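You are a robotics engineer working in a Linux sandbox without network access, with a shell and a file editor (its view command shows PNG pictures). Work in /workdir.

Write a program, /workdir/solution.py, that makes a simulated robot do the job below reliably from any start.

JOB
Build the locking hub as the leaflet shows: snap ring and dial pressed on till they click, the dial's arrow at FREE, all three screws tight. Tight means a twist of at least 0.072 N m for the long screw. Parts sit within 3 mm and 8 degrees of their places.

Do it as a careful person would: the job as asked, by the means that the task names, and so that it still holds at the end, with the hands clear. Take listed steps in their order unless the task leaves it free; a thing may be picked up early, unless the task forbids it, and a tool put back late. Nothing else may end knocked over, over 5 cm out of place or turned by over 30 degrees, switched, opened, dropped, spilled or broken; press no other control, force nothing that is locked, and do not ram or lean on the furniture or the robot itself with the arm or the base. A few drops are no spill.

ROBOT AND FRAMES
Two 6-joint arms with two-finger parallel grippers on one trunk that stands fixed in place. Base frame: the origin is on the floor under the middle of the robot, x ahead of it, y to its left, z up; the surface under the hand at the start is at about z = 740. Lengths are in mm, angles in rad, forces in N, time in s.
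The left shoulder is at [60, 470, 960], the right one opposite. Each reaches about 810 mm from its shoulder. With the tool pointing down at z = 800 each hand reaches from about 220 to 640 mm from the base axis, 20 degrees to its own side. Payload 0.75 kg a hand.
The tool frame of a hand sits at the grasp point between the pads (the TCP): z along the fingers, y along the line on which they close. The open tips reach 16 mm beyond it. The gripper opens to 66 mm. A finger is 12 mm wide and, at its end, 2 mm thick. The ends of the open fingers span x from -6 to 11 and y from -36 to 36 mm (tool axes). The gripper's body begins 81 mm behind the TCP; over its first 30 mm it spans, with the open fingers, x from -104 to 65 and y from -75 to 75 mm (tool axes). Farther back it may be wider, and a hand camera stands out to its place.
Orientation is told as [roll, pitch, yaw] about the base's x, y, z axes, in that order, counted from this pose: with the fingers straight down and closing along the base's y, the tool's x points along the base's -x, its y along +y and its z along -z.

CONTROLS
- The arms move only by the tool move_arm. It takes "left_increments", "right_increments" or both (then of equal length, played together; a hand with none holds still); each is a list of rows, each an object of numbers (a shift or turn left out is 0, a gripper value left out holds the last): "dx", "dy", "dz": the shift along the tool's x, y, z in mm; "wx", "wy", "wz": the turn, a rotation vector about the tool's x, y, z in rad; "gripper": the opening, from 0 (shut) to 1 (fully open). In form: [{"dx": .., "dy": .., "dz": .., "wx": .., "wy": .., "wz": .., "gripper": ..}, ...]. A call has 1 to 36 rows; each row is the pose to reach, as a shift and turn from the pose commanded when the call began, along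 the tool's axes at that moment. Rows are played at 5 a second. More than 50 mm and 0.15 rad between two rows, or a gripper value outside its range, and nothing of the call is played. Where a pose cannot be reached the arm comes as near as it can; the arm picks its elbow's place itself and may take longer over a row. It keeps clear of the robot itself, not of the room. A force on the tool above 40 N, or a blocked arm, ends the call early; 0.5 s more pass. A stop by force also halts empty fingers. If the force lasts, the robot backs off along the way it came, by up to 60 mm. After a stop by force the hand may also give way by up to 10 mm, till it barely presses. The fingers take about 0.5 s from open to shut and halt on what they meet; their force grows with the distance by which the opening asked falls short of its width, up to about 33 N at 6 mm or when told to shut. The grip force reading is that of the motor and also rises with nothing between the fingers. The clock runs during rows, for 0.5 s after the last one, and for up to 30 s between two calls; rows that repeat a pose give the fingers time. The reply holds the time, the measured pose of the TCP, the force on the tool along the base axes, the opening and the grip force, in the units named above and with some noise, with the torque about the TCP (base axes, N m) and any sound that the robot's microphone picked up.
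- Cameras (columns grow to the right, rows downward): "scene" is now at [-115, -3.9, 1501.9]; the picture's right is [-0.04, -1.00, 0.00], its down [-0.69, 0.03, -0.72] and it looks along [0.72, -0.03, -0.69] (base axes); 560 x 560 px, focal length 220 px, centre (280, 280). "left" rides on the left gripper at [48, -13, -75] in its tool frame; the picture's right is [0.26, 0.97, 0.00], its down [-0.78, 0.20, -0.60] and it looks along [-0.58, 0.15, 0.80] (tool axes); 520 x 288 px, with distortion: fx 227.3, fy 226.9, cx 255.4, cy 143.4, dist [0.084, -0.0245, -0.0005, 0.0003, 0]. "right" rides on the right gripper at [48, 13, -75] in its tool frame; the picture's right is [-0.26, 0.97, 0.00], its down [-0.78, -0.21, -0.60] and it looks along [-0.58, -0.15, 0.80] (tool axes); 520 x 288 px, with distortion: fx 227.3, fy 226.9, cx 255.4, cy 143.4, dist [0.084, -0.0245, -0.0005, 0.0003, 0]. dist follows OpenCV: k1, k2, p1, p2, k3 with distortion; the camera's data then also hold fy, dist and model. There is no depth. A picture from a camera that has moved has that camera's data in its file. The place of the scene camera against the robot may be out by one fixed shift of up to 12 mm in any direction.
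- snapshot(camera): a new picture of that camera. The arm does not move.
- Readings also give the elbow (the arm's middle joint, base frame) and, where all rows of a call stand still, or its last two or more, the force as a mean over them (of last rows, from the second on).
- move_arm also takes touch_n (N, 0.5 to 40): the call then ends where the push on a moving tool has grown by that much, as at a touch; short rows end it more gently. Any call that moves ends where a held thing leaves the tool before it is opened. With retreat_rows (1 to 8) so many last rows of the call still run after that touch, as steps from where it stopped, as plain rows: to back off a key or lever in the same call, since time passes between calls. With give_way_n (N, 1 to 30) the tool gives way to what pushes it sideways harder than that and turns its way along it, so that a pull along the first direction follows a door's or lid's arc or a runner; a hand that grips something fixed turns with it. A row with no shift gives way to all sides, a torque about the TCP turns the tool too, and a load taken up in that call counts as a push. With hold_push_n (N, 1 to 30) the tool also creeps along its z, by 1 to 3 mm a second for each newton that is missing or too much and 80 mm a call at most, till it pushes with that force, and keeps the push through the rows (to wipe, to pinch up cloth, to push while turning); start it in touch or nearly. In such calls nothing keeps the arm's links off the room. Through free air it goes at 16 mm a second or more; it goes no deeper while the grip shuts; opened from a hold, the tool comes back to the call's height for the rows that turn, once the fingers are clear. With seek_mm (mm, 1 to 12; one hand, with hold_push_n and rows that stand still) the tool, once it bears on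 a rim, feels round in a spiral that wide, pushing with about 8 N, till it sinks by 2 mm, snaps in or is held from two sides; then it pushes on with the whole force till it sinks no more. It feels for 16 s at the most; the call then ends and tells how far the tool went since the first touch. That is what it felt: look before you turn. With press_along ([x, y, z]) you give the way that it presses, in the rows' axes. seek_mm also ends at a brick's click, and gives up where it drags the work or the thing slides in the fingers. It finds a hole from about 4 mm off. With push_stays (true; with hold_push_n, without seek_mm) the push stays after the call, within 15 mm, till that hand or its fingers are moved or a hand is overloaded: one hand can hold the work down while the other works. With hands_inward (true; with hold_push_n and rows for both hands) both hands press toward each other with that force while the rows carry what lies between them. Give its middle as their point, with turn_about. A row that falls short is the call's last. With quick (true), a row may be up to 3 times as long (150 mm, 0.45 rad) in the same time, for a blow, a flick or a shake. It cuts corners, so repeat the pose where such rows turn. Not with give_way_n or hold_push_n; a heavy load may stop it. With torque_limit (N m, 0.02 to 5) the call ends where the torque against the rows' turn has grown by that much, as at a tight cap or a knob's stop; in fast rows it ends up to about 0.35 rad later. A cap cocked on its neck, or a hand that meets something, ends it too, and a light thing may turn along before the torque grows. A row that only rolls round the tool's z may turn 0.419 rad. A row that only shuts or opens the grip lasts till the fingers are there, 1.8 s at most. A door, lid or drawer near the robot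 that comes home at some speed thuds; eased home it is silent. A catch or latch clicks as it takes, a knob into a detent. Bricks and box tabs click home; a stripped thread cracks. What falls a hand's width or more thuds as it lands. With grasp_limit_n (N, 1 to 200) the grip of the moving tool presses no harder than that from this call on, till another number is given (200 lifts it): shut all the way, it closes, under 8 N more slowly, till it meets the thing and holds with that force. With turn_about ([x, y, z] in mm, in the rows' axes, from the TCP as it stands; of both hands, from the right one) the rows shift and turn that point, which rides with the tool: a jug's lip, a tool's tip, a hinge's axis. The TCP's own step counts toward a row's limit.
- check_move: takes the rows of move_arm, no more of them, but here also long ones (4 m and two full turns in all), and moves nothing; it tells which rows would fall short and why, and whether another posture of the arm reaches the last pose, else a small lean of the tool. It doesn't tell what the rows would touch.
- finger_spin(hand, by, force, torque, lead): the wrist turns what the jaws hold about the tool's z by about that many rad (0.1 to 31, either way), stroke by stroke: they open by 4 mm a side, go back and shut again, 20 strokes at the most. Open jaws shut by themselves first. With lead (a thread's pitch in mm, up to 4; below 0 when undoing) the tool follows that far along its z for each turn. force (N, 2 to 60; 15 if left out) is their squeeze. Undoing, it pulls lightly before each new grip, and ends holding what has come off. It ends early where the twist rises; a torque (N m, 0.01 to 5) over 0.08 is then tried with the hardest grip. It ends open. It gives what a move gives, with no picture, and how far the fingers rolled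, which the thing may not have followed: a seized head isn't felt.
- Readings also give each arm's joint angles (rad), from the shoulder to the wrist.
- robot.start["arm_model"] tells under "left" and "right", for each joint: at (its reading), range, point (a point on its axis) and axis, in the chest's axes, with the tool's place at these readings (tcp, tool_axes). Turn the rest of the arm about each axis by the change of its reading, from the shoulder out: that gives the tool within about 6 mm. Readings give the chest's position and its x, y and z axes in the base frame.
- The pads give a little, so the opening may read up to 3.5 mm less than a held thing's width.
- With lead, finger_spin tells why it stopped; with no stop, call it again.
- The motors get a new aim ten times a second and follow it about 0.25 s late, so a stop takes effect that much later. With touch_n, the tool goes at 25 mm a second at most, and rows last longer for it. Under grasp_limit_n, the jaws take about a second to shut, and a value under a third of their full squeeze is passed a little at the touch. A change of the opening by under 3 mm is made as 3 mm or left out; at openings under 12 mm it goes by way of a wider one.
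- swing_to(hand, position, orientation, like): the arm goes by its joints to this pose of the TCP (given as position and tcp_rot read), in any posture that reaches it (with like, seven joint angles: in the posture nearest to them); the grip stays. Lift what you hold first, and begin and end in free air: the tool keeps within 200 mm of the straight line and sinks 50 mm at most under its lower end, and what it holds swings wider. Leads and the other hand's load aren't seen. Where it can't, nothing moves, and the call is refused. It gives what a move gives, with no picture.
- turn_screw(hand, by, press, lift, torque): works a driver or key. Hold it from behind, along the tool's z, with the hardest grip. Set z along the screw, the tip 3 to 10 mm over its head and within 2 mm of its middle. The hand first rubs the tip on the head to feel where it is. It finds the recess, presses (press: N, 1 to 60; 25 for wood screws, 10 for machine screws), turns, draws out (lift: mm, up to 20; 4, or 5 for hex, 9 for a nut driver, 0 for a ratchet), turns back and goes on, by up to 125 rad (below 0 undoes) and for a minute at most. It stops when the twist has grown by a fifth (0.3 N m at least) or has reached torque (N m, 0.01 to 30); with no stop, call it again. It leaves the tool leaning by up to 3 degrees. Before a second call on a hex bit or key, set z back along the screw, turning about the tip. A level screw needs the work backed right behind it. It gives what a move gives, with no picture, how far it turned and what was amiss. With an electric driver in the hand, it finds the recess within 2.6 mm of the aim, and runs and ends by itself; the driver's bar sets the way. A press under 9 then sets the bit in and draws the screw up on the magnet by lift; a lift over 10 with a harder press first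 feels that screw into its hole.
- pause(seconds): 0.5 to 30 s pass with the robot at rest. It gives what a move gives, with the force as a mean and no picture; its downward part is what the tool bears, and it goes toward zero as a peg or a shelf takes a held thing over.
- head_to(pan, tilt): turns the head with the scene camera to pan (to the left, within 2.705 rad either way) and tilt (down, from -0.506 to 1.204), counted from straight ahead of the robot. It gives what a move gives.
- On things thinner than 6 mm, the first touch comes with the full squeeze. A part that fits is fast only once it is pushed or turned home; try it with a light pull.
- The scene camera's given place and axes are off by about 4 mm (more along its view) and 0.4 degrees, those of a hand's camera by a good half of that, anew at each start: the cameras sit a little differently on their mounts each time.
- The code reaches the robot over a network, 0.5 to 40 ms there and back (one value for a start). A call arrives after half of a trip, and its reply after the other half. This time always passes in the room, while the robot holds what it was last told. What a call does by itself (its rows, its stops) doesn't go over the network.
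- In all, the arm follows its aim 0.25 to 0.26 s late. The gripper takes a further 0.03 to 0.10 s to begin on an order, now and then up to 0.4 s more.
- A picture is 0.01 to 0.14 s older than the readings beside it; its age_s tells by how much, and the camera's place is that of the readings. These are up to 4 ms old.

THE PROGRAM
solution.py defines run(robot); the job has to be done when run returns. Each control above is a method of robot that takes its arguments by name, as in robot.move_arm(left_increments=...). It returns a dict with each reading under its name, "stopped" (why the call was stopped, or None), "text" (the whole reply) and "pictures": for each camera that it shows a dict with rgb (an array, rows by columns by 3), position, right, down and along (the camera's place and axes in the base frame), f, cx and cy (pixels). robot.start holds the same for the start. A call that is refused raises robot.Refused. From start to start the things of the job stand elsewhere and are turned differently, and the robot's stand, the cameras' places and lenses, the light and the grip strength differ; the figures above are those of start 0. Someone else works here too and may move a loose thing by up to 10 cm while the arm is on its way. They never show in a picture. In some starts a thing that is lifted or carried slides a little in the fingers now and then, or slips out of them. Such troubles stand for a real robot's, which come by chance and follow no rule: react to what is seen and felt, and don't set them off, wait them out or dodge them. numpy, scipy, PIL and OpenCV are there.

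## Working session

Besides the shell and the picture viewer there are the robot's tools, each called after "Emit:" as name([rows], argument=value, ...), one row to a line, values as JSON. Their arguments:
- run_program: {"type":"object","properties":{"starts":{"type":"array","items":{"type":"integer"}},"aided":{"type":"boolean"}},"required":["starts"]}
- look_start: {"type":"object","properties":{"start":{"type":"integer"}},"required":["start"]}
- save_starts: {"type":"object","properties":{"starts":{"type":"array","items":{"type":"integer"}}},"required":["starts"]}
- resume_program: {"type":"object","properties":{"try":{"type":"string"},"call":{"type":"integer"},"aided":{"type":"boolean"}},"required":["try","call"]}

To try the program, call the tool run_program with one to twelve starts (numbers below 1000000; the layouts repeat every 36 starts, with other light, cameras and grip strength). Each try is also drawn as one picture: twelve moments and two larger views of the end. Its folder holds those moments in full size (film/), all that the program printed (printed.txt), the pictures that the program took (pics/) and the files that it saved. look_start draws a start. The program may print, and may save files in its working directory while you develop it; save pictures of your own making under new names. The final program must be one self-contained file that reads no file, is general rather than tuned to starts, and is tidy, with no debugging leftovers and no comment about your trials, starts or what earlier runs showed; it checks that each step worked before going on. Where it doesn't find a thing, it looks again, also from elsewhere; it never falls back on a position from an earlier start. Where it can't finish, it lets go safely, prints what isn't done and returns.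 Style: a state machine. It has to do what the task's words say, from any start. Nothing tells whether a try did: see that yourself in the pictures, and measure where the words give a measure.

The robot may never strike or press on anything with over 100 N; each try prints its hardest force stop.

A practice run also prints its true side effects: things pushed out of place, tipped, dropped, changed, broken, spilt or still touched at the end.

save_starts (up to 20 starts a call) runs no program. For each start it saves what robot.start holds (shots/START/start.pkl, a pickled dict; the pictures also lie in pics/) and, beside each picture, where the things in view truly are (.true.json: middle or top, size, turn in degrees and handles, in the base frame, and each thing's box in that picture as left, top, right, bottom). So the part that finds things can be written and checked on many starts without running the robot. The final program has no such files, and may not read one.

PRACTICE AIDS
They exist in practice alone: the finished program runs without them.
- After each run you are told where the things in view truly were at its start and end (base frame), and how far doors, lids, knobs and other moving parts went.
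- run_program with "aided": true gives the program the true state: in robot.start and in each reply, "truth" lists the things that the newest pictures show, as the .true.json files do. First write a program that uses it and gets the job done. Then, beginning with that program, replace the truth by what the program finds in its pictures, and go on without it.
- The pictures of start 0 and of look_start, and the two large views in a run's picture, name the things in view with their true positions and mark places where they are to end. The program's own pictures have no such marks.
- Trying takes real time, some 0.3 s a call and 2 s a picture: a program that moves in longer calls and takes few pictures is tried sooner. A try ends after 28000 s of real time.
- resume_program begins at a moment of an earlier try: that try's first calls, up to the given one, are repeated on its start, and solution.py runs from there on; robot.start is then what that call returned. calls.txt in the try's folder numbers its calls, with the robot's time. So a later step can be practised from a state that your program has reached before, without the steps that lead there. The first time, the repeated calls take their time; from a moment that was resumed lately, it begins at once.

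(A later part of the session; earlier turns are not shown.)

```bash
cd /workdir; cat src/f_plan.py src/h_work.py
```

```text
# ---------------------------------------------------------------- room and grips

HEADINGS = np.radians(np.arange(0, 360, 10))
LEANS = np.array([0.0, 0.1, 0.2, 0.28, 0.35, 0.42, 0.48, 0.54, 0.6, 0.66, 0.72, 0.78, 0.86, 0.94])
SLANTS = (-0.68, -0.6, -0.53, 0.0, 0.3, 0.55, 0.8, 0.88, 0.95)
TURNS = np.array([pose(R=rot_z(turn)) for turn in HEADINGS])
SWING_STEP = 0.06

# Points on the hand and its wrist, each with the room that it needs.
FINGER_POINTS = np.array([[x, y, 17.6 - s, 0.5 + 0.06 * s] for s in (0, 4, 9, 15, 23, 33, 45, 60, 80)
                          for x in np.linspace(-1.5 - 0.36 * s, 8.3 + 0.2 * s, 3)
                          for y in (0.09 * s, min(2 + 0.4 * s, 24.0))])
BODY_POINTS = np.array([[x, y, -81, 5] for x in (-30, 0, 30) for y in np.arange(-75, 76, 15)]
                       + [[x, y, z, 4] for x, z in ((57, -68), (70, -85)) for y in (-27, -13, 0, 13, 27)]
                       + [[x, y, -81, 5] for x in (-104, -80, -55) for y in (-30, 0, 30)]
                       + [[0, 0, z, 42] for z in (-130, -165, -200)], float)
SIGHT_LINE = np.array([[48 - 45 * t, y * (1 - t), -75 + 89 * t, 2.0] for t in np.arange(0.15, 0.8, 0.08) for y in (-13, 13)])
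PAD = np.array([[x, 0, 18.2 - 0.122 * (8.3 - x) - s] for s in np.arange(0, 9, 0.5)
                for x in np.linspace(-1.5 - 0.36 * s, 8.3 + 0.2 * s, 21)])


def hand_points(opening):
    fingers = [np.c_[points, FINGER_POINTS[:, 3]] for points in on_fingers(FINGER_POINTS[:, :3], opening)]
    return np.vstack([*fingers, BODY_POINTS])


def bulk(arm, opening=0.0):
    """Points on a hand and on what it holds, each with the room that it needs."""
    points = [hand_points(max(arm.width, opening))]
    if arm.held:
        hull = arm.held.part.hull(arm.held.pose)
        points.append(np.c_[np.vstack([hull, (hull[::2] + hull[1::2]) / 2]), np.full(36, 2.0)])
    return np.vstack(points)


def apart(T, points, other):
    """The room that is left between a hand at poses T and the other hand."""
    P, others = carry(T, points), bulk(other)
    room = (cdist(P.reshape(-1, 3), apply(other.tool, others[:, :3])) - others[:, 3]).min(1)
    return (room.reshape(P.shape[:-1]) - points[:, 3]).min(-1)


def block(T, top, radius=0.0, half=(0, 0)):
    """Something that stands on the table: a box with rounded corners, or a cylinder."""
    return np.array([T[0, 3], T[1, 3], yaw_of(T), half[0], half[1], radius, top])


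def gaps(P, blocks):
    """The distances from points to blocks; below zero inside."""
    x, y, yaw, half_x, half_y, radius, top = np.array(blocks).T
    dx, dy = P[..., :1] - x, P[..., 1:2] - y
    u = abs(dx * np.cos(yaw) + dy * np.sin(yaw)) - half_x
    v = abs(dy * np.cos(yaw) - dx * np.sin(yaw)) - half_y
    side = np.hypot(np.maximum(u, 0), np.maximum(v, 0)) + np.minimum(np.maximum(u, v), 0) - radius
    over = P[..., 2:3] - top
    return np.hypot(np.maximum(side, 0), np.maximum(over, 0)) + np.minimum(np.maximum(side, over), 0)


def clearance(T, points, blocks):
    """The room that is left round the hand at poses T."""
    blocks = np.array(blocks)
    near = gaps(T[..., :3, 3].reshape(-1, 3), blocks).min(0)
    return (gaps(carry(T, points), blocks[near <= max(160.0, near.min())]).min(-1) - points[:, 3]).min(-1)


def pinch_pose(place, heading, lean):
    """The tool's pose with the lowest few millimetres of the pads round a place, and their ends level with it."""
    pad = PAD @ tool_axes(0, lean).T
    lowest = pad[:, 2].min()
    middle = pad[pad[:, 2] < lowest + 4.0, 0].mean()
    return pose(place - rot_z(heading) @ [middle, 0, lowest], tool_axes(heading, lean))


def grip_pose(part, heading, lean, side=1):
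    """The tool's pose in the frame of a part that stands."""
    return pinch_pose(rot_z(heading) @ [0, side * part.aside, part.low], heading, lean)


def lying_grips(part, T):
    """The tool's poses in the frame of a rod that lies at T: near its upper end, with the fingertips just off the ground."""
    place = apply(T, [0, 0, part.height - (6.5 if part.shape is PIN else 11.0)]) - UP * (part.radius - 0.8)
    along = np.arctan2(T[1, 2], T[0, 2])
    return inv(T) @ np.array([pinch_pose(place, along + turn, lean) for turn in (0, np.pi) for lean in SLANTS])


def tips_height(T):
    """The height at which the fingertips end, in the frame that the tool's pose is given in."""
    return apply(T, PAD)[:, 2].min()


def fingertip(R):
    """The point of the tool with which the shut fingers touch a level face."""
    heights = PAD @ R[2]
    return PAD[heights < heights.min() + 0.8].mean(0)


def swing(arm, T, grip):
    """The tool's poses as it turns clockwise about an upright part that it holds with this grip."""
    start = arm.azimuth(T[:3, 3]) - heading_of(T @ grip)
    return np.array([T @ pose(R=rot_z(start + turn)) for turn in np.arange(2.4, -2.4, -SWING_STEP)]) @ grip


def all_grips(part):
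    """A part's grips, by heading and then by side and lean, what each is worth in itself, and which can lift it."""
    sides = (1, -1) if part.aside else (1,)
    grips = np.array([[grip_pose(part, heading, lean, side) for side in sides for lean in LEANS] for heading in HEADINGS])
    allowed = np.where(abs(wrap(HEADINGS, np.pi)) >= part.avoid, 0.0, -9.0)
    leans = np.tile(LEANS, len(sides))
    cost = 0.5 * np.minimum(leans / part.steep, 1) ** 2 + 3.0 * np.maximum(leans - 0.72, 0) * (leans <= part.steep)
    return grips, allowed[:, None] - cost, leans <= part.steep


def ease(arm, T, lift, points, blocks, close=()):
    """How comfortable working poses are, from 0 up to 2, or -1 where they will not do.

    The hand has to reach `lift` mm higher too. It should have room to `blocks`, and a clear view past them,
    and must not touch those in `close`.
    """
    slack = np.minimum(arm.slack(T), arm.slack(shifted(T, UP * lift)) + 3.0)
    value, reached = np.full(slack.shape, -1.0), slack >= 0
    if reached.any():
        T = T[reached]
        room = np.where(clearance(T, points, close) < 0, -1.0, clearance(T, points, blocks))
        comfort = np.sqrt(np.clip(slack[reached] / 28.0, 0, 1)) + np.sqrt(np.clip(room / 10.0, 0, 1))
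        value[reached] = np.where(room < 0, -1.0, comfort * np.where(clearance(T, SIGHT_LINE, blocks) < 0, 0.6, 1.0))
    return value


def longest_arc(arm, poses, points, blocks):
    """The longest run of these poses that an arm can pass through."""
    runs, count = ndimage.label((arm.slack(poses) > 4) & (clearance(poses, points, blocks) > 0))
    return max([poses[runs == k + 1] for k in range(count)], key=len, default=poses[:0])


class Clutter(Thing):
    """Blocks, as something that hides other things in a picture."""

    def __init__(self, blocks):
        super().__init__(self, np.eye(4))
        self.blocks = np.array(blocks)

    def hides(self, P, eye):
        near = self.blocks[gaps(P.mean(0), self.blocks) < 140] if len(P) else []
        if not len(near):
            return np.zeros(len(P), bool)
        return gaps(P[:, None] + unit(eye - P)[:, None] * np.arange(1.4, 9.0, 0.6)[:, None] ** 2, near).min((1, 2)) < -1


def viewpoints(arm, target, distance, blocks, leans=(0.0, 0.15, 0.3, 0.45, 0.6, 0.75)):
    """Poses from which the hand's camera sees a point just beyond the open fingers, with their headings."""
    sight = unit(np.array([-17.0, 0.0, 50.0]) - arm.mount[:3, 3])
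    points, views = hand_points(OPENING), []
    for lean in leans:
        for turn in np.arange(-1.2, 1.21, 0.2):
            R = tool_axes(arm.azimuth(target) + turn, lean)
            T = pose(target - R @ (arm.mount[:3, 3] + distance * sight), R)
            if arm.slack(T) > 6 and clearance(T, points, blocks) > 12:
                views.append((turn, lean, T))
    return views


def watch_pose(arm, R, target, distance, blocks):
    """The pose with these axes from which the camera sees a point between the fingers, backed off till there is room."""
    sight = unit(np.array([10.0, 0.0, 52.0]) - arm.mount[:3, 3])
    T, points = pose(target - R @ (arm.mount[:3, 3] + distance * sight), R), hand_points(OPENING)
    for _ in range(30):
        if clearance(T, points, blocks) > 8:
            break
        T = shifted(T, UP * 2 - 2 * R[:, 2])
    return arm.raised(T, 0)


# ---------------------------------------------------------------- the bench

OFFSET_DOUBT = np.array([0.03, 0.015, 0.02, 0.035, 0.04, 0.035, 8.0, 8.0, 5.0])
SIGHTING_DOUBT = [0.25, 0.25, 0.3, 0.003, 0.003, 0.002]
SURE, SEEN, FAINT, UNSEEN = 0.72, 0.55, 0.44, 0.33
ROOM = 22.0
TRUNK = block(np.eye(4), 886.0, half=(166, 800))
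TABLE_TOP = block(pose([500, 0, 0]), TABLE, half=(900, 900))
HEAD_ROOM = block(pose([500, 0, 0]), 840.0, half=(900, 900))
FINGER_GAP = 17.0
OVER_COVER = 56.4


def keep_turn(part, T, like):
    """Of the poses in which a part looks just as at T, the one that is turned most like another."""
    turn = yaw_of(inv(T) @ like)
    return T @ pose(R=rot_z(turn - wrap(turn, part.period) if part.period else turn))


class Hold:
    """A part in a hand, with its pose in the tool's frame."""

    def __init__(self, part, pose, width):
        self.part, self.pose, self.width = part, pose, width


class Move:
    """How a part is taken next, and where to: to a place on the table, or, with none, to the hub at some turn."""

    def __init__(self, worth, arm, grip, turn=0.0, place=None, dragged=False):
        self.worth, self.arm, self.grip, self.turn, self.place, self.dragged = worth, arm, grip, turn, place, dragged
        self.axes = None


NO_MOVE = Move(-9.0, None, None)


def best_move(moves):
    return max(moves, key=lambda move: move.worth, default=NO_MOVE)


class Bench:
    """What is known of the bench and of the arms' errors, and the ways that the hands can take over it."""

    def __init__(self, robot):
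        left, right = self.arms = [Arm(robot, "left"), Arm(robot, "right")]
        left.partner, right.partner = right, left
        self.parts, self.driver, self.fitted = list_parts(), make_driver(), []
        self.base, self.sightings = Thing(BASE, None), []
        self.floors, self.holders, self.tall = [], {}, [HEAD_ROOM]
        self.tabletop, self.margin = None, None
        self.setbacks, self.chance = 0, np.random.default_rng(0)

    def loose(self):
        return [part for part in (*self.parts, self.driver) if part not in self.fitted]

    def whim(self, shape=()):
        """Something to add to the worth of choices, so that after a setback another one gets its turn."""
        return self.chance.normal(0, min(0.06 * self.setbacks, 0.25), shape)

    # -- room

    def outline(self, part, shrink=0.0):
        hull = part.hull(part.pose)
        middle = hull.mean(0)
        if lying(part.pose):
            along = rot_z(np.arctan2(part.pose[1, 2], part.pose[0, 2]))
            return block(pose(middle, along), hull[:, 2].max(), half=(part.height / 2, part.radius))
        return block(pose(middle), hull[:, 2].max() - shrink, np.hypot(*(hull - middle)[:, :2].T).max() - shrink)

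    def surroundings(self, without=None):
        """All that the hands have to keep clear of, but for the hub."""
        loose = [part for part in self.loose() if part is not without and part.pose is not None]
        return [TABLE_TOP, TRUNK, *self.floors, *self.holders.values(), *self.tall, *map(self.outline, loose)]

    def hub(self, shrink=0.0):
        """The hub as far as it is built."""
        if self.base.pose is None:
            return []
        T = self.base.pose
        return [block(T, FLANGE - 18, half=(59, 71)), block(T, FLANGE - shrink, 48), block(T, FLANGE + 33 - shrink, 9),
                *[self.outline(part, shrink) for part in self.fitted]]

    def blocks(self, without=None):
        return self.surroundings(without) + self.hub()

    def grounds(self):
        """What a part could rest on."""
        plate = block(self.base.pose, FLANGE - 22, half=(59, 71))
        return np.array([TABLE_TOP, *self.floors, plate, block(self.base.pose, FLANGE, 48)])

    def grounded(self, part):
        """A part's pose, moved onto what it rests on if it was measured a little over or under that."""
        hull, grounds = part.hull(part.pose), self.grounds()
        lowest = hull[hull[:, 2].argmin()]
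        place = lowest if part.leans(part.pose) else hull.mean(0)
        rises = grounds[gaps(np.r_[place[:2], TABLE - 1], grounds) < 0, 6] - lowest[2]
        rise = rises[abs(rises).argmin()]
        return shifted(part.pose, UP * rise) if abs(rise) < 7 and part is not self.driver else part.pose

    def routes(self, arm, T, opening):
        """Paths to a pose: those with room enough, from the lowest on, and at last the roomiest."""
        points, blocks = bulk(arm, opening or 0.0), self.blocks(arm.held and arm.held.part)

        def room(poses):
            return np.minimum(clearance(poses, points, blocks), apart(poses, points, arm.partner) - 10.0).min()

        tight, routes = min(ROOM, room(np.array([arm.tool, T])) + 5.0), []
        for detour, levels in (([], (0, *range(810, 1021, 30))), ([arm.rest], (0, 900, 990))):
            for level in levels:
                stops = [arm.raised(arm.tool, level), *detour, arm.raised(T, level)]
                across = [q for a, b in zip(stops, stops[1:]) for q in arm.joint_path(arm.joints(a), arm.joints(b))]
                path = arm.line_path(arm.tool, stops[0], 25.0) + across + arm.line_path(stops[-1], T, 20.0)
                routes.append((min(room(np.array([arm.true_pose(q) for q in across])), ROOM if level or detour else tight), path))
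                if routes[-1][0] >= ROOM:
                    yield path
                    if level > 880:
                        break
        yield max(routes, key=lambda route: route[0])[1]

    def travel(self, arm, goals, opening=None):
        """Takes a hand, over everything on the way, to a pose or to the first of some poses that it can get to."""
        blocks, first = self.blocks(arm.held and arm.held.part), None
        if not len(goals):
            raise Trouble("there is no room for the hand")
        for T in np.reshape(goals, (-1, 4, 4))[:10]:
            narrow = arm.held or clearance(T, bulk(arm, opening or 0.0), blocks) < ROOM - 5.0
            near = arm.raised(T, T[2, 3] + 20.0) if narrow else T
            paths = self.routes(arm, near, opening)
            first = first or (T, narrow, next(self.routes(arm, near, opening)))
            path = next(filter(arm.can_follow, paths), None)
            if path:
                break
        else:
            T, narrow, path = first
            say('  NO CHECKED WAY')
        stopped = arm.follow(path, opening)
        if stopped == OUT_OF_REACH or narrow and not stopped:
            stopped = norm(arm.miss(T, PINCH)) > 60.0 or arm.line(T, 8.0)
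        if stopped and (stopped != OUT_OF_REACH or norm(arm.miss(T, PINCH)) > 12.0):
            raise Trouble("the hand was stopped on its way")
        return T

    def park(self, arm):
        self.travel(arm, arm.rest)

    def use(self, arm):
        """Clears the other hand out of this one's way."""
        other = arm.partner
        if other.tool[1, 3] * -other.sign < 370 or other.tool[2, 3] < 940:
            self.park(other)

    # -- the hub, and the arms' errors

    def landmarks(self):
        """What the hub is known by in a picture, and the rest of it."""
        marks = [part for part in self.fitted if part.shape in (BODY, CLUTCH, CAM, COVER)]
        return [self.base, *marks], [part for part in self.fitted if part not in marks]

    def locate(self, arm, picture, q, span, sigmas, hiding=()):
        """Finds the hub in a picture taken with joints q, and takes that into the estimate of the arms' errors."""
        marks, rest = self.landmarks()
        doubts = {picture: doubt(sigmas, picture, self.base.pose)}
        found = peaks(BASE, picture, [self.base.pose], span, 4, self.fitted)
        starts = [self.base.pose @ inv(T) @ picture.pose for T in found]
        fit = max((Fit(marks, [picture], doubts, (8, 5, 3, 2), {picture: start}, hiding=[*rest, *hiding])
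                   for start in starts), key=Fit.score)
        say('  hub', arm.side, 'pic', picture.index, 'score %.2f' % fit.score(), untwist(inv(self.base.pose) @ picture.pose @ inv(fit.poses[picture]) @ self.base.pose) * DEG)
        note(fit)
        if fit.score() < SEEN:
            return None
        picture.pose = fit.poses[picture]
        covariance = 0.3 * fit.covariance(picture) + doubt(SIGHTING_DOUBT, picture, self.base.pose)
        self.sightings.append((arm, q, inv(picture.pose) @ self.base.pose, np.linalg.inv(np.linalg.cholesky(covariance))))
        return picture.pose

    def calibrate(self, base_doubt=1e-3):
        """Finds the arms' errors, and the base's place if that is in doubt, from all sightings of the hub."""
        base = np.r_[self.base.pose[:2, 3], yaw_of(self.base.pose)]
        scale, believed = np.r_[OFFSET_DOUBT, OFFSET_DOUBT, base_doubt * np.array([1, 1, 0.01])], np.r_[np.zeros(18), base]

        def misses(x):
            self.base.pose = pose([x[18], x[19], FLANGE], rot_z(x[20]))
            for arm, offsets in zip(self.arms, (x[:9], x[9:18])):
                arm.offsets, arm.trim = offsets, np.eye(4)
            world = inv(self.base.pose)
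            return np.concatenate([(x - believed) / scale] + [weight @ untwist(seen @ world @ arm.true_pose(q) @ arm.mount)
                                                              for arm, q, seen, weight in self.sightings])

        start = np.r_[self.arms[0].offsets, self.arms[1].offsets, base]
        left = misses(least_squares(misses, start, x_scale=scale, loss="soft_l1", f_scale=2.0, max_nfev=12).x)
        say('  calibrated', len(self.sightings), 'rms %.2f' % np.sqrt((left[21:] ** 2).mean()), *[arm.offsets * np.r_[[100] * 6, 1, 1, 1] for arm in self.arms], self.base.pose[:2, 3])
        for arm in self.arms:
            arm.set_trim(np.eye(4))

    # -- plans

    def free_spots(self, part, dragged):
        """Free places on the table that a part can be carried or dragged to: the roomiest near a few handy points."""
        grid, blocks = self.tabletop, self.blocks(part)[1:]
        room = np.minimum(gaps(grid, blocks).min(1), self.margin - 25.0) - part.radius
        wishes = self.base.pose[:3, 3] * [1, 0, 1] + [[-150, y, 0] for y in (0, 90, -90, 220, -220, 380, -380)]
        merits = [np.minimum(room, 45) - 0.3 * np.linalg.norm(grid - wish, axis=1) - 1e6 * (room < 14) for wish in wishes]
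        if dragged:
            way = part.pose[:3, 3] + np.linspace(0, 1, 24)[:, None, None] * (grid - part.pose[:3, 3])
            rooms = gaps(way, blocks).min(2) - part.radius
            barred = (rooms.min(0) < np.minimum(rooms[0] - 1.0, 7.0)) | (room < 10)
            merits = [np.minimum(room, 25) - np.linalg.norm(grid - arm.shoulder, axis=1) - 1e6 * barred
                      - cost * np.linalg.norm(grid - part.pose[:3, 3], axis=1) for arm in self.arms for cost in (0.2, 0.5, 0.7)]
        return [pose(grid[k]) for k in sorted({int(merit.argmax()) for merit in merits if merit.max() > -1e5})]

    def remoteness(self, T):
        return min(norm(T[:3, 3] - arm.shoulder) for arm in self.arms)

    def comfort(self, part, poses, lift, opening):
        """For each arm, how comfortable these poses are for the hand that takes a part."""
        outside, hub = self.surroundings(part), self.hub(1.5)
        return np.array([ease(arm, poses, lift, hand_points(opening), outside, hub) for arm in self.arms])

    def route(self, part):
        """The first move of the best way to bring a part home: at once, or set down once or twice on the way."""
        grips, worth, lifts = all_grips(part)

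        def turned(E):
            return np.array([np.roll(E, -k, 1) for k in range(len(HEADINGS))])

        def both(A, B, allowed=lifts):
            return np.where((np.minimum(A, B) >= 0) & allowed, np.minimum(A, B) + 0.15 * np.maximum(A, B) + worth, -9)

        def best(value, step=1, spot=None, dragged=False):
            value = value + self.whim(value.shape) / 2 + self.whim((2, 1, 1))
            k, side, heading, j = np.unravel_index(value.argmax(), value.shape)
            place = None if spot is None else spot @ TURNS[k]
            return Move(value.max(), self.arms[side], grips[heading, j], HEADINGS[k * step], place, dragged)

        here = self.comfort(part, part.pose @ grips, self.lift(part) + 5, part.opening)
        here = np.minimum(here, np.maximum(here - 1.2 * abs((part.pose @ grips)[..., 2, 1]), 0))
        step = max(1, round(part.period / HEADINGS[1]))
        homes = turned(self.comfort(part, self.goal(part, part.free) @ grips, part.entry - part.free + 25, part.span + 4))[::step]
        moves = [best(both(here, homes), step)]
        if moves[0].worth < 1.5 and part.shape is not SCREW:
            slides = not lifts.all() and part.pose[2, 3] < TABLE + 4
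            spots = [(spot, dragged) for dragged in (False, True)[:1 + slides] for spot in self.free_spots(part, dragged)]
            tables = [turned(self.comfort(part, spot @ grips, 30, part.opening)) for spot, _ in spots]
            last = [both(E, homes.max(0)).max((1, 2, 3)) for E in tables]
            slight = (abs(wrap(HEADINGS - yaw_of(part.pose))) < 0.6)[:, None, None, None]
            for (spot, dragged), E, end in zip(spots, tables, last):
                first = both(here, E, slight if dragged else lifts)
                further = [(E, end), max(zip(tables, last), key=lambda pair: pair[1].max())]
                later = np.array([max(np.minimum(both(A, B).max((1, 2, 3)), e).max() for B, e in further) for A in E])
                if dragged and self.remoteness(spot) < self.remoteness(part.pose) - 20:
                    later = np.maximum(later, 1.2 - self.remoteness(spot) / 800)
                for cost, onward in ((0.35, end[:, None, None, None]), (0.7, later[:, None, None, None])):
                    moves.append(best(np.minimum(first, onward) + 0.1 * (first + onward - 4) - cost, 1, spot, dragged))
        return best_move(moves)

    def raising(self, part, T):
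        """The first move for a rod that lies at T: slantwise to the hub or to stand on the table, or else to lie handier."""
        grips, moves = lying_grips(part, T), []
        slantwise = grips[:, 2, 2] < -0.48

        def comfort(places, lift=30.0):
            return self.comfort(part, places[:, None] @ grips, lift, part.opening)

        def low(places):
            E = comfort(places)
            return E + 0.7 * (E >= 0)

        release = part.free + max(part.low - min(map(tips_height, grips[slantwise])), 0)
        homes = np.where(slantwise, comfort(self.goal(part, release) @ TURNS, part.entry - release + 25), -1)
        here, options = low(T[None]), [(0.0, [None] * len(TURNS), homes)]
        for spot in self.free_spots(part, False):
            places = np.array([part.laid(turn[:3, :3] @ T[:3, :3], spot[:3, 3]) for turn in TURNS])
            onward = np.minimum(low(places), homes.max(1, keepdims=True)).max((0, 2))
            options.append((0.7, places, np.minimum(low(places), onward[:, None])))
            if part.shape is PIN:
                options.append((0.4, spot @ TURNS, np.where(slantwise, comfort(spot @ TURNS), -1)))
        for cost, places, E in options:
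            value = np.where(np.minimum(here, E) >= 0, np.minimum(here, E) + 0.15 * (here + E - 4), -9) - cost
            value += 0.6 * -grips[:, 2, 2] * slantwise + self.whim(value.shape) / 2
            side, k, j = np.unravel_index(value.argmax(), value.shape)
            moves.append(Move(value.max(), self.arms[side], grips[j], HEADINGS[k], places[k]))
        return best_move(moves)

    def way_down(self, arm):
        """The handiest place at which the held part can be stood on the table."""
        part, grip, moves = arm.held.part, inv(arm.held.pose), []
        for spot in self.free_spots(part, False):
            comfort = ease(arm, spot @ TURNS @ grip, 30, hand_points(part.opening), self.surroundings(), self.hub())
            moves.append(Move(comfort.max() + self.whim(), arm, grip, 0.0, spot @ TURNS[comfort.argmax()]))
        return best_move(moves)

    def finger_stroke(self, screw):
        """The hand and the poses with which the fingers turn a screw farthest in one stroke."""
        T = self.goal(screw, OVER_COVER - screw.low)
        points, blocks = hand_points(FINGER_GAP), self.surroundings()
        strokes = [(arm, lean, longest_arc(arm, swing(arm, T, grip_pose(screw, 0, lean)), points, blocks))
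                   for arm in self.arms for lean in LEANS[2:]]
        arm, _, poses = max(strokes, key=lambda stroke: min(SWING_STEP * len(stroke[2]), 2.0) - stroke[1] + self.whim())
        say('  stroke', arm.side, 'lean', _, 'span', round(np.degrees(SWING_STEP * len(poses))))
        return arm, poses[max(len(poses) // 2 - 18, 0):][:36]

    def driver_grip(self, screws):
        """The grip on the driver with which it can try these screws at most turns of their recesses."""
        driver, blocks, moves = self.driver, self.surroundings(self.driver), []
        for arm in self.arms:
            for lean in np.arange(0.3, 1.21, 0.1):
                grips = np.array([grip_pose(driver, heading, lean) for heading in HEADINGS])
                comfort = ease(arm, driver.pose @ grips, 50, hand_points(driver.opening), blocks, self.hub())
                arcs = [longest_arc(arm, swing(arm, self.goal(screw, driver.entry + 3), grips[0]),
                                    hand_points(driver.span), blocks) for screw in screws]
                for grip, value in zip(grips[comfort > 0], comfort[comfort > 0]):
                    share = sum(screw.tried_by(yaw_of(arc[0] @ inv(grip)), SWING_STEP * len(arc))[screw.untried].mean()
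                                for screw, arc in zip(screws, arcs) if len(arc))
                    spare = sum(min(SWING_STEP * len(arc), 2.1) for arc in arcs) / len(arcs)
                    moves.append(Move(share + 0.3 * spare + 0.3 * value - 0.5 * lean + self.whim(), arm, grip))
        return best_move(moves)

    def lift(self, part):
        """How far a part must rise to be clear of what it stands in or on."""
        blocks = np.array(self.blocks(part))
        under = gaps(np.r_[part.pose[:2, 3], TABLE - 1], blocks) < 0
        return max(20.0, blocks[under, 6].max() + 8.0 - part.pose[2, 3])

    def goal(self, part, height, turn=0.0):
        """The pose of a part that is lined up with its mate, at a height over the flange."""
        mate = next((other for other in self.fitted if other.shape is part.mate), self.base)
        frame = self.base.pose if mate is self.base else mate.pose @ inv(mate.home)
        place = apply(frame, [*part.home[:2, 3], part.entry])
        return pose([place[0], place[1], FLANGE + height], rot_z(yaw_of(self.base.pose) + turn))

    def vantage(self, arm, part, R):
        """Poses with about these axes from which the hand's camera sees a part a little from the side, the best first."""
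        blocks, clutter, hull = self.blocks(), Clutter(self.blocks(part)), part.hull(part.pose)
        P = np.vstack([hull[1::2], 0.3 * hull[::2] + 0.7 * hull[1::2], 0.7 * hull[::2] + 0.3 * hull[1::2]])
        top, views = apply(part.pose, [0, 0, (0.5 if lying(part.pose) else 0.8) * part.height]), []
        for turn, nod, side, ahead in product((0, 0.5, -0.5), (0, 0.3, 0.55), (45, -45), (0, 14)):
            axes = rot_z(turn) @ R @ rot_y(nod)
            T = watch_pose(arm, axes, top + axes @ [-ahead, side, 0], 135 + part.radius, blocks)
            seen = np.mean([arm.sees(T, P + shift) for shift in 5 * np.vstack([np.eye(3), -np.eye(3)])], 0)
            seen = (seen * ~clutter.hides(P, apply(T, arm.mount[:3, 3]))).mean()
            views.append((abs(turn) + 0.8 * nod + T[2, 3] / 100 - 4 * seen - 0.1 * min(arm.slack(T), 0) + 3 * self.whim(), T))
        return ranked(views)

    def posts(self, arm, target, unlike=None):
        """Where the other hand can watch this one at work on a point, the best first; maybe unlike a camera's place."""
        eye, points, blocks = arm.partner, hand_points(OPENING)[::2, :3], self.blocks(arm.held and arm.held.part)
        hand = apply(arm.tool, points)
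        hand, spindle, posts = np.vstack([hand, hand + UP * 50, hand - UP * 25]), [self.hub()[2]], []
        off_centre = norm((target - self.base.pose[:3, 3])[:2]) > 8
        for distance in (200, 225, 250, 300):
            for turn, lean, T in viewpoints(eye, (target + self.base.pose[:3, 3]) / 2, distance, blocks):
                room, ray = cdist(apply(T, points), hand).min(), unit(apply(T, eye.mount[:3, 3]) - target)
                crosswise = abs(unit(ray[:2]) @ arm.tool[:2, 1])
                hidden = off_centre and gaps(target + ray * np.arange(15, 60, 5)[:, None], spindle).min() < 8
                worth = min(room, 62) / 10 + 2 * crosswise - 2 * hidden - 2 * abs(lean - 0.45) - 0.4 * abs(turn) - distance / 80
                if unlike is not None:
                    worth += 8 * min(norm(ray - unit(unlike - target)), 0.7)
                posts.append((3 * self.whim() - worth, T))
        return ranked(posts)
```

```bash
cd /workdir; cat src/i_survey.py; cat tmp/dev.py; cat tmp/x23.py
```

```text
# ---------------------------------------------------------------- finding things

FAR_VIEWS = [(0.0, 0.0, 210), (-0.8, 0.3, 210), (0.8, 0.3, 210), (0.0, 0.45, 300)]
NEAR_VIEWS = [(0.0, 0.6, 150), (-0.8, 0.3, 150), (0.8, 0.3, 150)]
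OVERLOOKS = [(200, 560, 0.25), (200, 490, 0.8), (200, 350, 0.25), (200, 210, 0.25), (200, 70, 0.8), (200, 70, 0.25),
             (330, 70, -0.3), (400, 140, -0.3), (470, 210, -0.3), (470, 140, 0.8), (470, 280, 0.8), (470, 350, -0.3),
             (470, 420, -0.3), (470, 490, -0.3), (330, 490, -0.3), (330, 350, -0.3)]
CELL = 3.0
TILE = 20
GRID = np.stack(np.meshgrid(np.arange(170, 900, CELL), np.arange(-760, 760, CELL), TABLE, indexing="ij"), -1)[:, :, 0]
FAR_OFF = np.array([1.5, 1.5, 1.5, 0.006, 0.006, 0.006])
RESTING = np.array([6.0, 6.0, 3.0, 0.012, 0.012, 0.15])
LEANING = np.array([6.0, 6.0, 4.0, 0.1, 0.1, 0.15])
TILTS = [rot_exp(polar(tilt, a)) for tilt in (0.22, 0.48) for a in np.arange(8) * np.pi / 4]


def view_worth(picture, P):
    """How well a picture shows these points: best from near and from above, and not at all if they are hidden."""
    ray = picture.pose[:3, 3] - P
    distance = np.linalg.norm(ray, axis=-1)
    return picture.clear(picture.project(P)) * (ray[..., 2] / distance) * np.minimum(300.0 / distance, 1.3) ** 2


def best_views(pictures, P, count=3, hiding=()):
    """The few pictures that show some points best and well; one at least."""
    views = []
    for picture in pictures:
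        worth = view_worth(picture, P)
        for other in hiding if worth.any() else ():
            worth = worth * (1 - 0.7 * other.shape.hides(P, picture.pose[:3, 3]))
        views.append((-worth.mean() * (worth > 0).mean() * (worth.max() > 0.15), picture))
    return ranked(views)[:np.clip(sum(cost < -0.03 for cost, _ in views), 1, count)]


def table_colour(pictures, middle):
    """The commonest colour of the table round a point, as one camera sees it."""
    P = GRID[::4, ::4][np.linalg.norm((GRID[::4, ::4] - middle) / [200, 450, 1e3], np.inf, -1) < 1]
    worth = np.array([view_worth(picture, P) for picture in pictures])
    tones = np.array([sample(picture.tones, picture.project(P[None]))[0] for picture in pictures])
    tones = tones[worth.argmax(0), np.arange(len(P))][worth.max(0) > 0.2]
    alike = cdist(*[tones - 0.8 * (tones @ LIGHT)[:, None]] * 2) < 4.0
    return np.median(tones[alike[alike.sum(1).argmax()]], 0)


def table_maps(pictures, middle):
    """Tells for the grid where it has the colour of the table round a point, where that of wood, and where edges show.

    From here on, the pictures' tones count from the table's.
    """
    usual = {side: table_colour([picture for picture in pictures if picture.side == side], middle) for side in ("left", "right")}
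    worth = np.array([view_worth(picture, GRID) for picture in pictures])
    good, votes = worth > np.maximum(0.5 * worth.max(0), 0.08), 0.0
    for picture, counts in zip(pictures, good):
        picture.tones -= usual[picture.side]
        change = ndimage.gaussian_filter(picture.tones, (0.8, 0.8, 0))
        light = change @ LIGHT
        alike = np.linalg.norm(change - light[..., None], axis=-1) < 5.5
        alike &= abs(light - np.median(np.append(light[alike], 0))) < 30.0
        edgy = np.hypot(*picture.slopes).max(-1) * (picture.blocked == 0) > 3.0
        marks = np.float32(np.dstack([alike, change @ BLUE < -28.0, ndimage.maximum_filter(edgy, 9)]))
        votes = votes + counts * np.moveaxis(sample(marks, picture.project(GRID)), -1, 0)
    return votes > np.array([0.6, 0.6, 0.45])[:, None, None] * good.sum(0)


def table_margin(bare):
    """How far the grid's points lie inside the table's edge."""
    patches, _ = ndimage.label(ndimage.binary_opening(bare, iterations=4))
    largest = patches == np.bincount(patches[patches > 0]).argmax()
    inside = cv2.fillConvexPoly(np.zeros(bare.shape, np.uint8), cv2.convexHull(cv2.findNonZero(np.uint8(largest))), 1)
    return CELL * ndimage.distance_transform_edt(np.pad(inside, 1))[1:-1, 1:-1]


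def footprint(mask, half, turns, allowed):
    """The pose of the rectangle on the table that a mask over the grid fills best, with none of it round about."""
    ticks = np.arange(-int(norm(half) / CELL) - 5, int(norm(half) / CELL) + 6) * CELL
    P, found = np.stack(np.meshgrid(ticks, ticks, -1e3, indexing="ij"), -1)[:, :, 0], []
    for turn in turns:
        depth = gaps(P, [block(pose(R=rot_z(turn)), 0.0, half=half)])[..., 0]
        inside, outside = (depth > -25) & (depth < -2), (depth > 2) & (depth < 12)
        value = allowed * cv2.filter2D(mask.astype(np.float32), -1, inside / inside.sum() - outside / outside.sum())
        found.append((-value.max(), pose(GRID.reshape(-1, 3)[value.argmax()], rot_z(turn))))
    return ranked(found)[0]


def likely_places(shape, attitudes, pictures, floor, wanted, count):
    """The poses over the wanted points of the grid at which a shape's outline lies best on the pictures' edges."""
    value = np.zeros((len(attitudes), 3, *wanted.shape))
    for row, column in product(range(0, wanted.shape[0], TILE), range(0, wanted.shape[1], TILE)):
        tile = np.s_[row:row + TILE, column:column + TILE]
        P = floor[tile][wanted[tile]]
        for (j, picture), (k, A) in product(enumerate(best_views(pictures, P) if len(P) else []), enumerate(attitudes)):
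            value[k, j][tile][wanted[tile]] = agreement(shape, picture, shifted(A, P.mean(0)), P - P.mean(0))
    value = np.sort(ndimage.maximum_filter(value, (1, 1, 3, 3)) + 0.1 * value, 1)
    value = 0.65 * value[:, 2] + 0.35 * value[:, 1]
    best = value.max(0) * wanted
    tops = np.argwhere((best == ndimage.maximum_filter(best, 9)) & (best > 0.15))
    return ranked((-best[i, j], shifted(attitudes[value[:, i, j].argmax()], floor[i, j])) for i, j in tops)[:count]


def rod_bonus(fit, rod):
    """What the tones inside a rod's outline add to its score: lying, it is no edge of wood; a pin that stands is dark."""
    axis = np.arange(3, 24, 3)[None, :, None] * UP
    tones = np.array([np.median(sample(view.tones, view.pixels(apply(fit.between(view, rod), axis)))[0], 0)
                      for view in fit.poses if isinstance(view, Picture)])
    if lying(fit.poses[rod]):
        return -0.25 * np.mean(tones @ BLUE < -15.0)
    return (rod.shape is PIN) * (0.35 * np.mean(abs(tones @ LIGHT + 52.0) < 16.0) - 0.2)


def confirm(shape, pictures, guesses, span, sigmas, period=0.0, hiding=()):
    """The score and the pose of a shape near some guesses, by the pictures that show that place best."""
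    outline, count = shape.outline(1e3 * UP + 300.0), 5 if shape is PIN else 3
    views, found = best_views(pictures, apply(guesses[0], outline[::5, :3]), count, hiding), []
    for start in spots(shape, views[:1], guesses, span, sigmas, period, 3 + len(guesses) // 4, hiding)[:4] + guesses[:1]:
        thing = Thing(shape, start)
        doubts = {thing: doubt(sigmas, thing, pose(start[:3, 3])), **{view: doubt(FAR_OFF, view, start) for view in views}}
        fit = Fit([thing], views, doubts, (4, 2), hiding=hiding)
        found.append((fit.score(least=0.4 * count * len(outline)) + rod_bonus(fit, thing), fit.poses[thing]))
    return best_of(found)


class Survey(Bench):
    """Finds the base, the parts and what they stand on, in pictures from the hands' cameras."""

    def __init__(self, robot):
        super().__init__(robot)
        self.area, self.stores = None, {}

    def overlook(self, arm, x, y, heading=0.25):
        """A picture from high over a place on the arm's side of the table; after a setback, from a little elsewhere."""
        T = pose([x + abs(120 * self.whim()), -arm.sign * (y + abs(200 * self.whim())), 965], tool_axes(heading * arm.sign, 0))
        self.use(arm)
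        self.travel(arm, arm.leant(T, arm.mount[:3, 3]), OPENING)
        return arm.look(arm.partner)

    def find_base(self):
        """Looks for the base from over the table, from one place after another; tells which arm saw it."""
        for (x, y), arm in product(((220, 130), (360, 130), (300, 320)), self.arms):
            picture = self.overlook(arm, x, y)
            guesses = [pose([x + 210, -arm.sign * (y - 110), FLANGE], rot_z(turn)) for turn in (0, 0.09, -0.09)]
            score, found = spot(BASE, [picture], guesses, 160, [15, 15, 15, 0.07, 0.07, 0.1], tries=10)
            say('base pic', picture.index, 'score %.2f' % score, untwist(found) * DEG)
            if score > SEEN:
                self.base.pose, self.sightings = pose([*found[:2, 3], FLANGE], rot_z(yaw_of(found))), []
                return arm
        raise Trouble("the base is not found")

    def gauge(self, arm, wishes, base_doubt=1e-3):
        """Measures an arm's errors by looking at the base from several sides."""
        self.use(arm)
        for wish in wishes:
            known = any(hand is arm for hand, *_ in self.sightings)
            views = [(abs(np.array([turn, lean, distance]) - wish) @ [1, 2, 0.012] + self.whim(), T)
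                     for distance in range(150, 331, 30)
                     for turn, lean, T in viewpoints(arm, self.base.pose[:3, 3], distance, self.blocks())]
            self.travel(arm, ranked(views), OPENING)
            span, sigmas = (16, [6, 6, 6, 0.04, 0.04, 0.04]) if known else (60, [20, 20, 15, 0.08, 0.08, 0.1])
            self.locate(arm, arm.look(), arm.q, span, sigmas)
            self.calibrate(base_doubt)
        if sum(hand is arm for hand, *_ in self.sightings) < 3:
            raise Trouble("the base is not seen well")

    def survey(self):
        """Looks over the whole table, and finds what stands on it."""
        for arm in self.arms:
            arm.set_trim(np.eye(4))
        pictures = [self.overlook(arm, *place) for arm in self.arms for place in OVERLOOKS]
        bare, wood, edgy = table_maps(pictures, self.base.pose[:3, 3])
        if not self.find_fixtures(pictures, bare, wood) and not self.floors:
            raise Trouble("the board and the screws' holder are not found")
        self.find_parts(pictures, edgy)

    def find_fixtures(self, pictures, bare, wood):
        """Finds the table's edge, the board, the screws' holder and the leaflet; tells whether it did."""
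        margin, turns, sigmas = table_margin(bare), np.arange(-1.55, 1.6, 0.05), [10, 10, 2, 0.005, 0.005, 0.05]
        guess = footprint(wood & (margin > 0), (75, 100), turns, margin > 50)
        first, board = best_of(confirm(BOARD, pictures, [guess @ pose(R=rot_z(turn))], 16, sigmas) for turn in (0, np.pi))
        beside = gaps(GRID, [block(board, FLANGE, half=(75, 100))])[..., 0] > 10
        guess = footprint(wood & beside & (margin > 0), (30, 70), turns, margin > 50)
        second, holder = confirm(HOLDER, pictures, [guess @ pose(R=rot_z(turn)) for turn in (0, 0.08, -0.08)], 25, sigmas)
        behind = (margin > 0) & (GRID[..., 0] > self.base.pose[0, 3] + 150)
        leaflet = footprint(~bare, (96, 210), np.arange(-0.5, 0.51, 0.04), behind)
        say('fixtures %.2f %.2f' % (first, second), *[np.r_[T[:3, 3], np.degrees(yaw_of(T))] for T in (board, holder, leaflet)])
        self.found = board, holder, leaflet
        if min(first, second) < SEEN:
            return False
        board, holder = (pose([*T[:2, 3], TABLE], rot_z(yaw_of(T))) for T in (board, holder))
        self.stores = {WASHER: [board @ pose([-35, 10, 24])], SNAP_RING: [board @ pose([-40, -60, 24])],
                       SCREW: [holder @ pose([0, y, 12]) for y in (-40, 0, 40)]}
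        self.floors = [block(board, TABLE + 12, half=(75, 100)), block(board @ pose([0, 70, 0]), TABLE + 18, half=(50, 14)),
                       block(self.stores[WASHER][0], TABLE + 24, 11), block(self.stores[SNAP_RING][0], TABLE + 24, 8),
                       block(holder, TABLE + 12, half=(30, 70))]
        self.holders[SCREW] = block(holder, TABLE + 52, half=(15, 60))
        self.tall = [block(leaflet, TABLE + 53 * (k + 1), half=(105 - 17 * k, 230)) for k in range(5)]
        self.area, sparse = (margin > 10) & (GRID[..., 0] < 780), np.s_[::5, ::5]
        self.tabletop, self.margin = GRID[sparse][self.area[sparse]], margin[sparse][self.area[sparse]]
        return True

    def others(self, part):
        """What a part cannot stand in the midst of."""
        known = [other for other in (*self.parts, self.driver) if other.pose is not None and other is not part]
        holders = [holder for shape, holder in self.holders.items() if shape is not part.shape]
        return [block(self.base.pose, FLANGE + 33, 14), *self.tall, *holders, *map(self.outline, known)]

    def possible(self, part, T):
        hull = part.hull(T)
        on_hub = part.dropped and hull[:, 2].min() > FLANGE - 3
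        return on_hub or gaps(np.r_[hull.mean(0)[:2], TABLE], self.others(part)).min() > 0.4 * part.radius

    def weigh_up(self, part, pictures, guesses, floor):
        """The scores and the poses of a part near some guesses. Beside a step, it may lean on that."""
        hiding = [Clutter(self.blocks(part))]
        found = [confirm(part.shape, pictures, [T], 9, LEANING if part.leans(T) else RESTING, part.period, hiding) for T in guesses]
        found = [(score, T) for score, T in found if self.possible(part, T)]
        for k, T in enumerate(ranked((-score, T) for score, T in found if score > 0.18)[:4]):
            place = part.hull(T).mean(0)
            heights = floor[np.hypot(*(floor - place)[..., :2].T).T < part.radius + 22][:, 2]
            if np.ptp(heights) > 0 and not part.rod and (k == 0 or best_of(found)[0] < SURE):
                guesses = [part.laid(R, [*place[:2], heights.min()]) for R in TILTS]
                score, S = confirm(part.shape, pictures, guesses, 15, LEANING, part.period, hiding)
                found += [(score - 0.04, S)] * bool(part.leans(S) and self.possible(part, S))
        return found

    def seek_on_hub(self, part, pictures):
        """The scores and the poses of a part that may have fallen on the hub."""
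        axes = part.attitudes()[-1] if part.rod else [np.eye(3), *TILTS]
        places = [self.base.pose[:3, 3] + UP * height for height in np.arange(part.entry, max(part.entry - 30, -3), -7.0)]
        return [confirm(part.shape, pictures, [part.laid(R, place) for R in axes], 48, LEANING, part.period) for place in places]

    def follow_lead(self, part):
        """Takes a part to be at the next place at which it may have been seen."""
        part.leads = [T for T in part.leads if self.possible(part, T)]
        part.pose = part.leads.pop(0) if part.leads else None
        if part is self.driver and part.pose is not None:
            self.holders[DRIVER] = block(part.pose, TABLE + 40, 36)

    def doubt_place(self, part):
        """Lets the other places at which a part may have been seen have their turn first."""
        if part.leads:
            part.leads.append(part.pose)
            self.follow_lead(part)

    def find_parts(self, pictures, edgy):
        """Finds each loose part: where it was, or else, the large ones first, in its store or anywhere on the table."""
        grounds, to_edge = self.grounds(), CELL * ndimage.distance_transform_edt(~edgy)
        floor = GRID + UP * np.where(gaps(GRID - UP, grounds) < 0, grounds[:, 6] - TABLE, 0).max(-1, keepdims=True)
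        for part in self.loose():
            score, T = best_of(self.weigh_up(part, pictures, [] if part.pose is None else [part.pose], floor))
            if part.pose is not None: say(' expected', part.name, '%.2f' % score); part.score = score
            part.pose = T if score > SEEN else None
        for part in sorted((part for part in self.loose() if part.pose is None), key=lambda part: -part.radius):
            wanted = self.area & (to_edge < part.radius) & (gaps(GRID, self.others(part)).min(-1) > 0.5 * part.radius)
            found = self.weigh_up(part, pictures, self.stores.get(part.shape, []), floor)
            for axes in part.attitudes() if best_of(found)[0] < FAINT else []:
                if best_of(found)[0] < SURE:
                    attitudes = [part.laid(R, np.zeros(3)) for R in axes]
                    places = likely_places(part.shape, attitudes, pictures, floor, wanted, 6 + len(axes))
                    found += self.weigh_up(part, pictures, places, floor)
            if part.dropped and best_of(found)[0] < SURE:
                found += self.seek_on_hub(part, pictures)
            part.leads, least = [], max(UNSEEN, best_of(found)[0] - 0.25)
            for T in ranked((-score, T) for score, T in found if score > least):
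                if len(part.leads) < 5 and all(norm((T - lead)[:2, 3]) > 12 for lead in part.leads):
                    part.leads.append(T)
            if best_of(found)[0] > SEEN:
                self.follow_lead(part)
            part.score = best_of(found)[0]; say(' sought', part.name, '%.2f' % part.score, len(part.leads), None if part.pose is None else (np.round(part.pose[:3, 3]), round(np.degrees(tilt_of(part.pose)))), '' if part.pose is None else truth_of(self, part, part.pose))
        for part in self.loose():
            if part.pose is None:
                self.follow_lead(part)


import pickle as _pk, time as _time, os, copy
np.set_printoptions(precision=2, suppress=True, linewidth=220)
DEG = np.array([1, 1, 1, 57.3, 57.3, 57.3])
class Rec:
    """dev wrapper: counts calls, keeps replies"""
    def __init__(s, robot, n=0):
        s._r = robot; s.n = n; s.start = robot.start; s.Refused = robot.Refused; s.truth = robot.start.get('truth') or []; s.t = 0; s.last = None
        global REC; REC = s
    def __getattr__(s, name):
        if name.startswith('_'): raise AttributeError(name)
        f = getattr(s._r, name)
        def call(**kw):
            r = f(**kw); s.n += 1; s.last = r; s.t = r.get('t', s.t)
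            if r.get('truth'): s.truth = r['truth']
            if r.get('stopped'): say('  [%d] STOPPED: %s' % (s.n, r['stopped'][:150]))
            elif name != 'snapshot' and extra(r).strip() and 'every row' not in r['text']: say('  [%d] TEXT: %s' % (s.n, extra(r)[:160]))
            return r
        return call
def extra(r):
    skip = ('t:', 'left_', 'right_', 'chest', 'head pan', 'right joints', 'left joints', 'stops so far')
    return ' | '.join(l for l in r['text'].split('\n') if not l.startswith(skip))
_out = open('dbg.txt', 'w'); _t0 = _time.time()
def say(*a):
    print(*a, file=_out); _out.flush()
PICS = []
_look = Arm.look
def look(self, *others):
    p = _look(self, *others); r = REC.last
    p.index = len(PICS); PICS.append(0)
    with open('pics.pkl', 'ab') as f:
        _pk.dump(dict(side=self.side, pic=r['pictures'][self.side], place=p.pose.copy(), tool=self.tool.copy(), q=self.q.copy(), width=self.width,
                      truth=r.get('truth'), call=REC.n, mount=self.mount.copy(), blocked=np.packbits(p.blocked)), f)
    return p
Arm.look = look
def shape_name(sh): return next((k for k, v in globals().items() if v is sh), None)
def note(fit):
    with open('fits2.pkl', 'ab') as f:
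        for p in fit.poses:
            if isinstance(p, Picture):
                shown = {t for (q, t) in fit.matches if q is p}
                _pk.dump((p.index, fit.poses[p], [(shape_name(t.shape), T, t in shown) for t, T in fit.poses.items() if not isinstance(t, Picture)]), f)
def note_pose(p, shape, T):
    with open('fits2.pkl', 'ab') as f: _pk.dump((p.index, p.pose, [(shape_name(shape), T, True)]), f)
_follow = Arm.follow
def follow(self, path, opening=None, free=True, **o):
    q0 = self.q.copy(); r = _follow(self, path, opening, free, **o)
    with open('moves.pkl', 'ab') as f:
        _pk.dump(dict(side=self.side, q0=q0, goal=path[-1], q=self.q.copy(), way=self.way.copy(), n=len(path), free=free, stop=r, force=self.force, call=REC.n,
                      err=self.tool[:3, 3] - self.true_pose(path[-1])[:3, 3], cmd=self.command.copy()), f)
    return r
Arm.follow = follow
def tpose(t):
    return pose([*t['centre'][:2], t['foot_top_z'][0]], rot_z(np.radians(t['yaw']) + np.pi / 2))
def truth_of(w, part, T):
    ts = sorted([t for t in REC.truth if t['name'] == part.name], key=lambda t: norm(np.array(t['centre'][:2]) - T[:2, 3]))[:1]
    return ' '.join('TRUE %d %d z%d..%d yaw %d tilt %d' % (*t['centre'][:2], *t['foot_top_z'], t['yaw'] + 90, t['tilt']) for t in ts)
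class _P(_pk.Pickler):
    def persistent_id(s, o):
        if isinstance(o, Rec): return ('rec',)
        if isinstance(o, Shape) and shape_name(o): return ('g', shape_name(o))
        if isinstance(o, type) and globals().get(o.__name__) is o and o.__module__ == Job.__module__: return ('g', o.__name__)
class _U(_pk.Unpickler):
    def persistent_load(s, i): return REC if i[0] == 'rec' else globals()[i[1]]
def mark_point(w, tag):
    with open('ck_%s.pkl' % tag, 'wb') as f: _P(f).dump((REC.n, w))
    say('== %s call %d t %.0f real %.0f' % (tag, REC.n, REC.t, _time.time() - _t0))
def restore(robot, path):
    Rec(robot); n, w = _U(open(path, 'rb')).load(); REC.n = n
    w.arms[0].partner, w.arms[1].partner = w.arms[::-1]
    for p, q in zip(w.parts, list_parts() if len(w.parts) == 14 else []): p.__dict__.update({k: v for k, v in q.__dict__.items() if k not in ('pose', 'mate', 'owed', 'untried', 'tight', 'pressed')})
    return w
def drive(w, state, stop=None, most=12, limit=9000):
    import traceback
    n = 0
    while state and not (stop and stop(w, state)):
        try: state = state()
        except (Trouble, REC.Refused, np.linalg.LinAlgError) as t:
            say('TROUBLE', type(t).__name__, t, 'in', state.__name__, 'setbacks', w.setbacks, 't', round(REC.t)); n += 1; w.setbacks += 1
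            if not isinstance(t, Trouble): say(traceback.format_exc()[-900:])
            state = w.recover if w.setbacks < PATIENCE + 8 else None
            if n > most: print('too many troubles'); break
        except Exception:
            say('CRASH', traceback.format_exc()[-1500:]); print('crash'); break
        if _time.time() - _t0 > limit: print('out of time'); break
    say('END t %.0f real %.0f fitted %d tight %d troubles %d' % (REC.t, _time.time() - _t0, len(w.fitted), 3 - len(w.slack_screws()), n))
    print('fitted %d troubles %d' % (len(w.fitted), n))
def run(robot):
    w = Job(Rec(robot))
    prepare = w.prepare
    def stop(w, state):
        if len(w.fitted) == 10 and any(p.shape is SCREW for p in w.parts):
            w.parts = [p for p in w.parts if p.shape is not SCREW]
        return False
    drive(w, w.prepare, stop, most=10, limit=3300)
```

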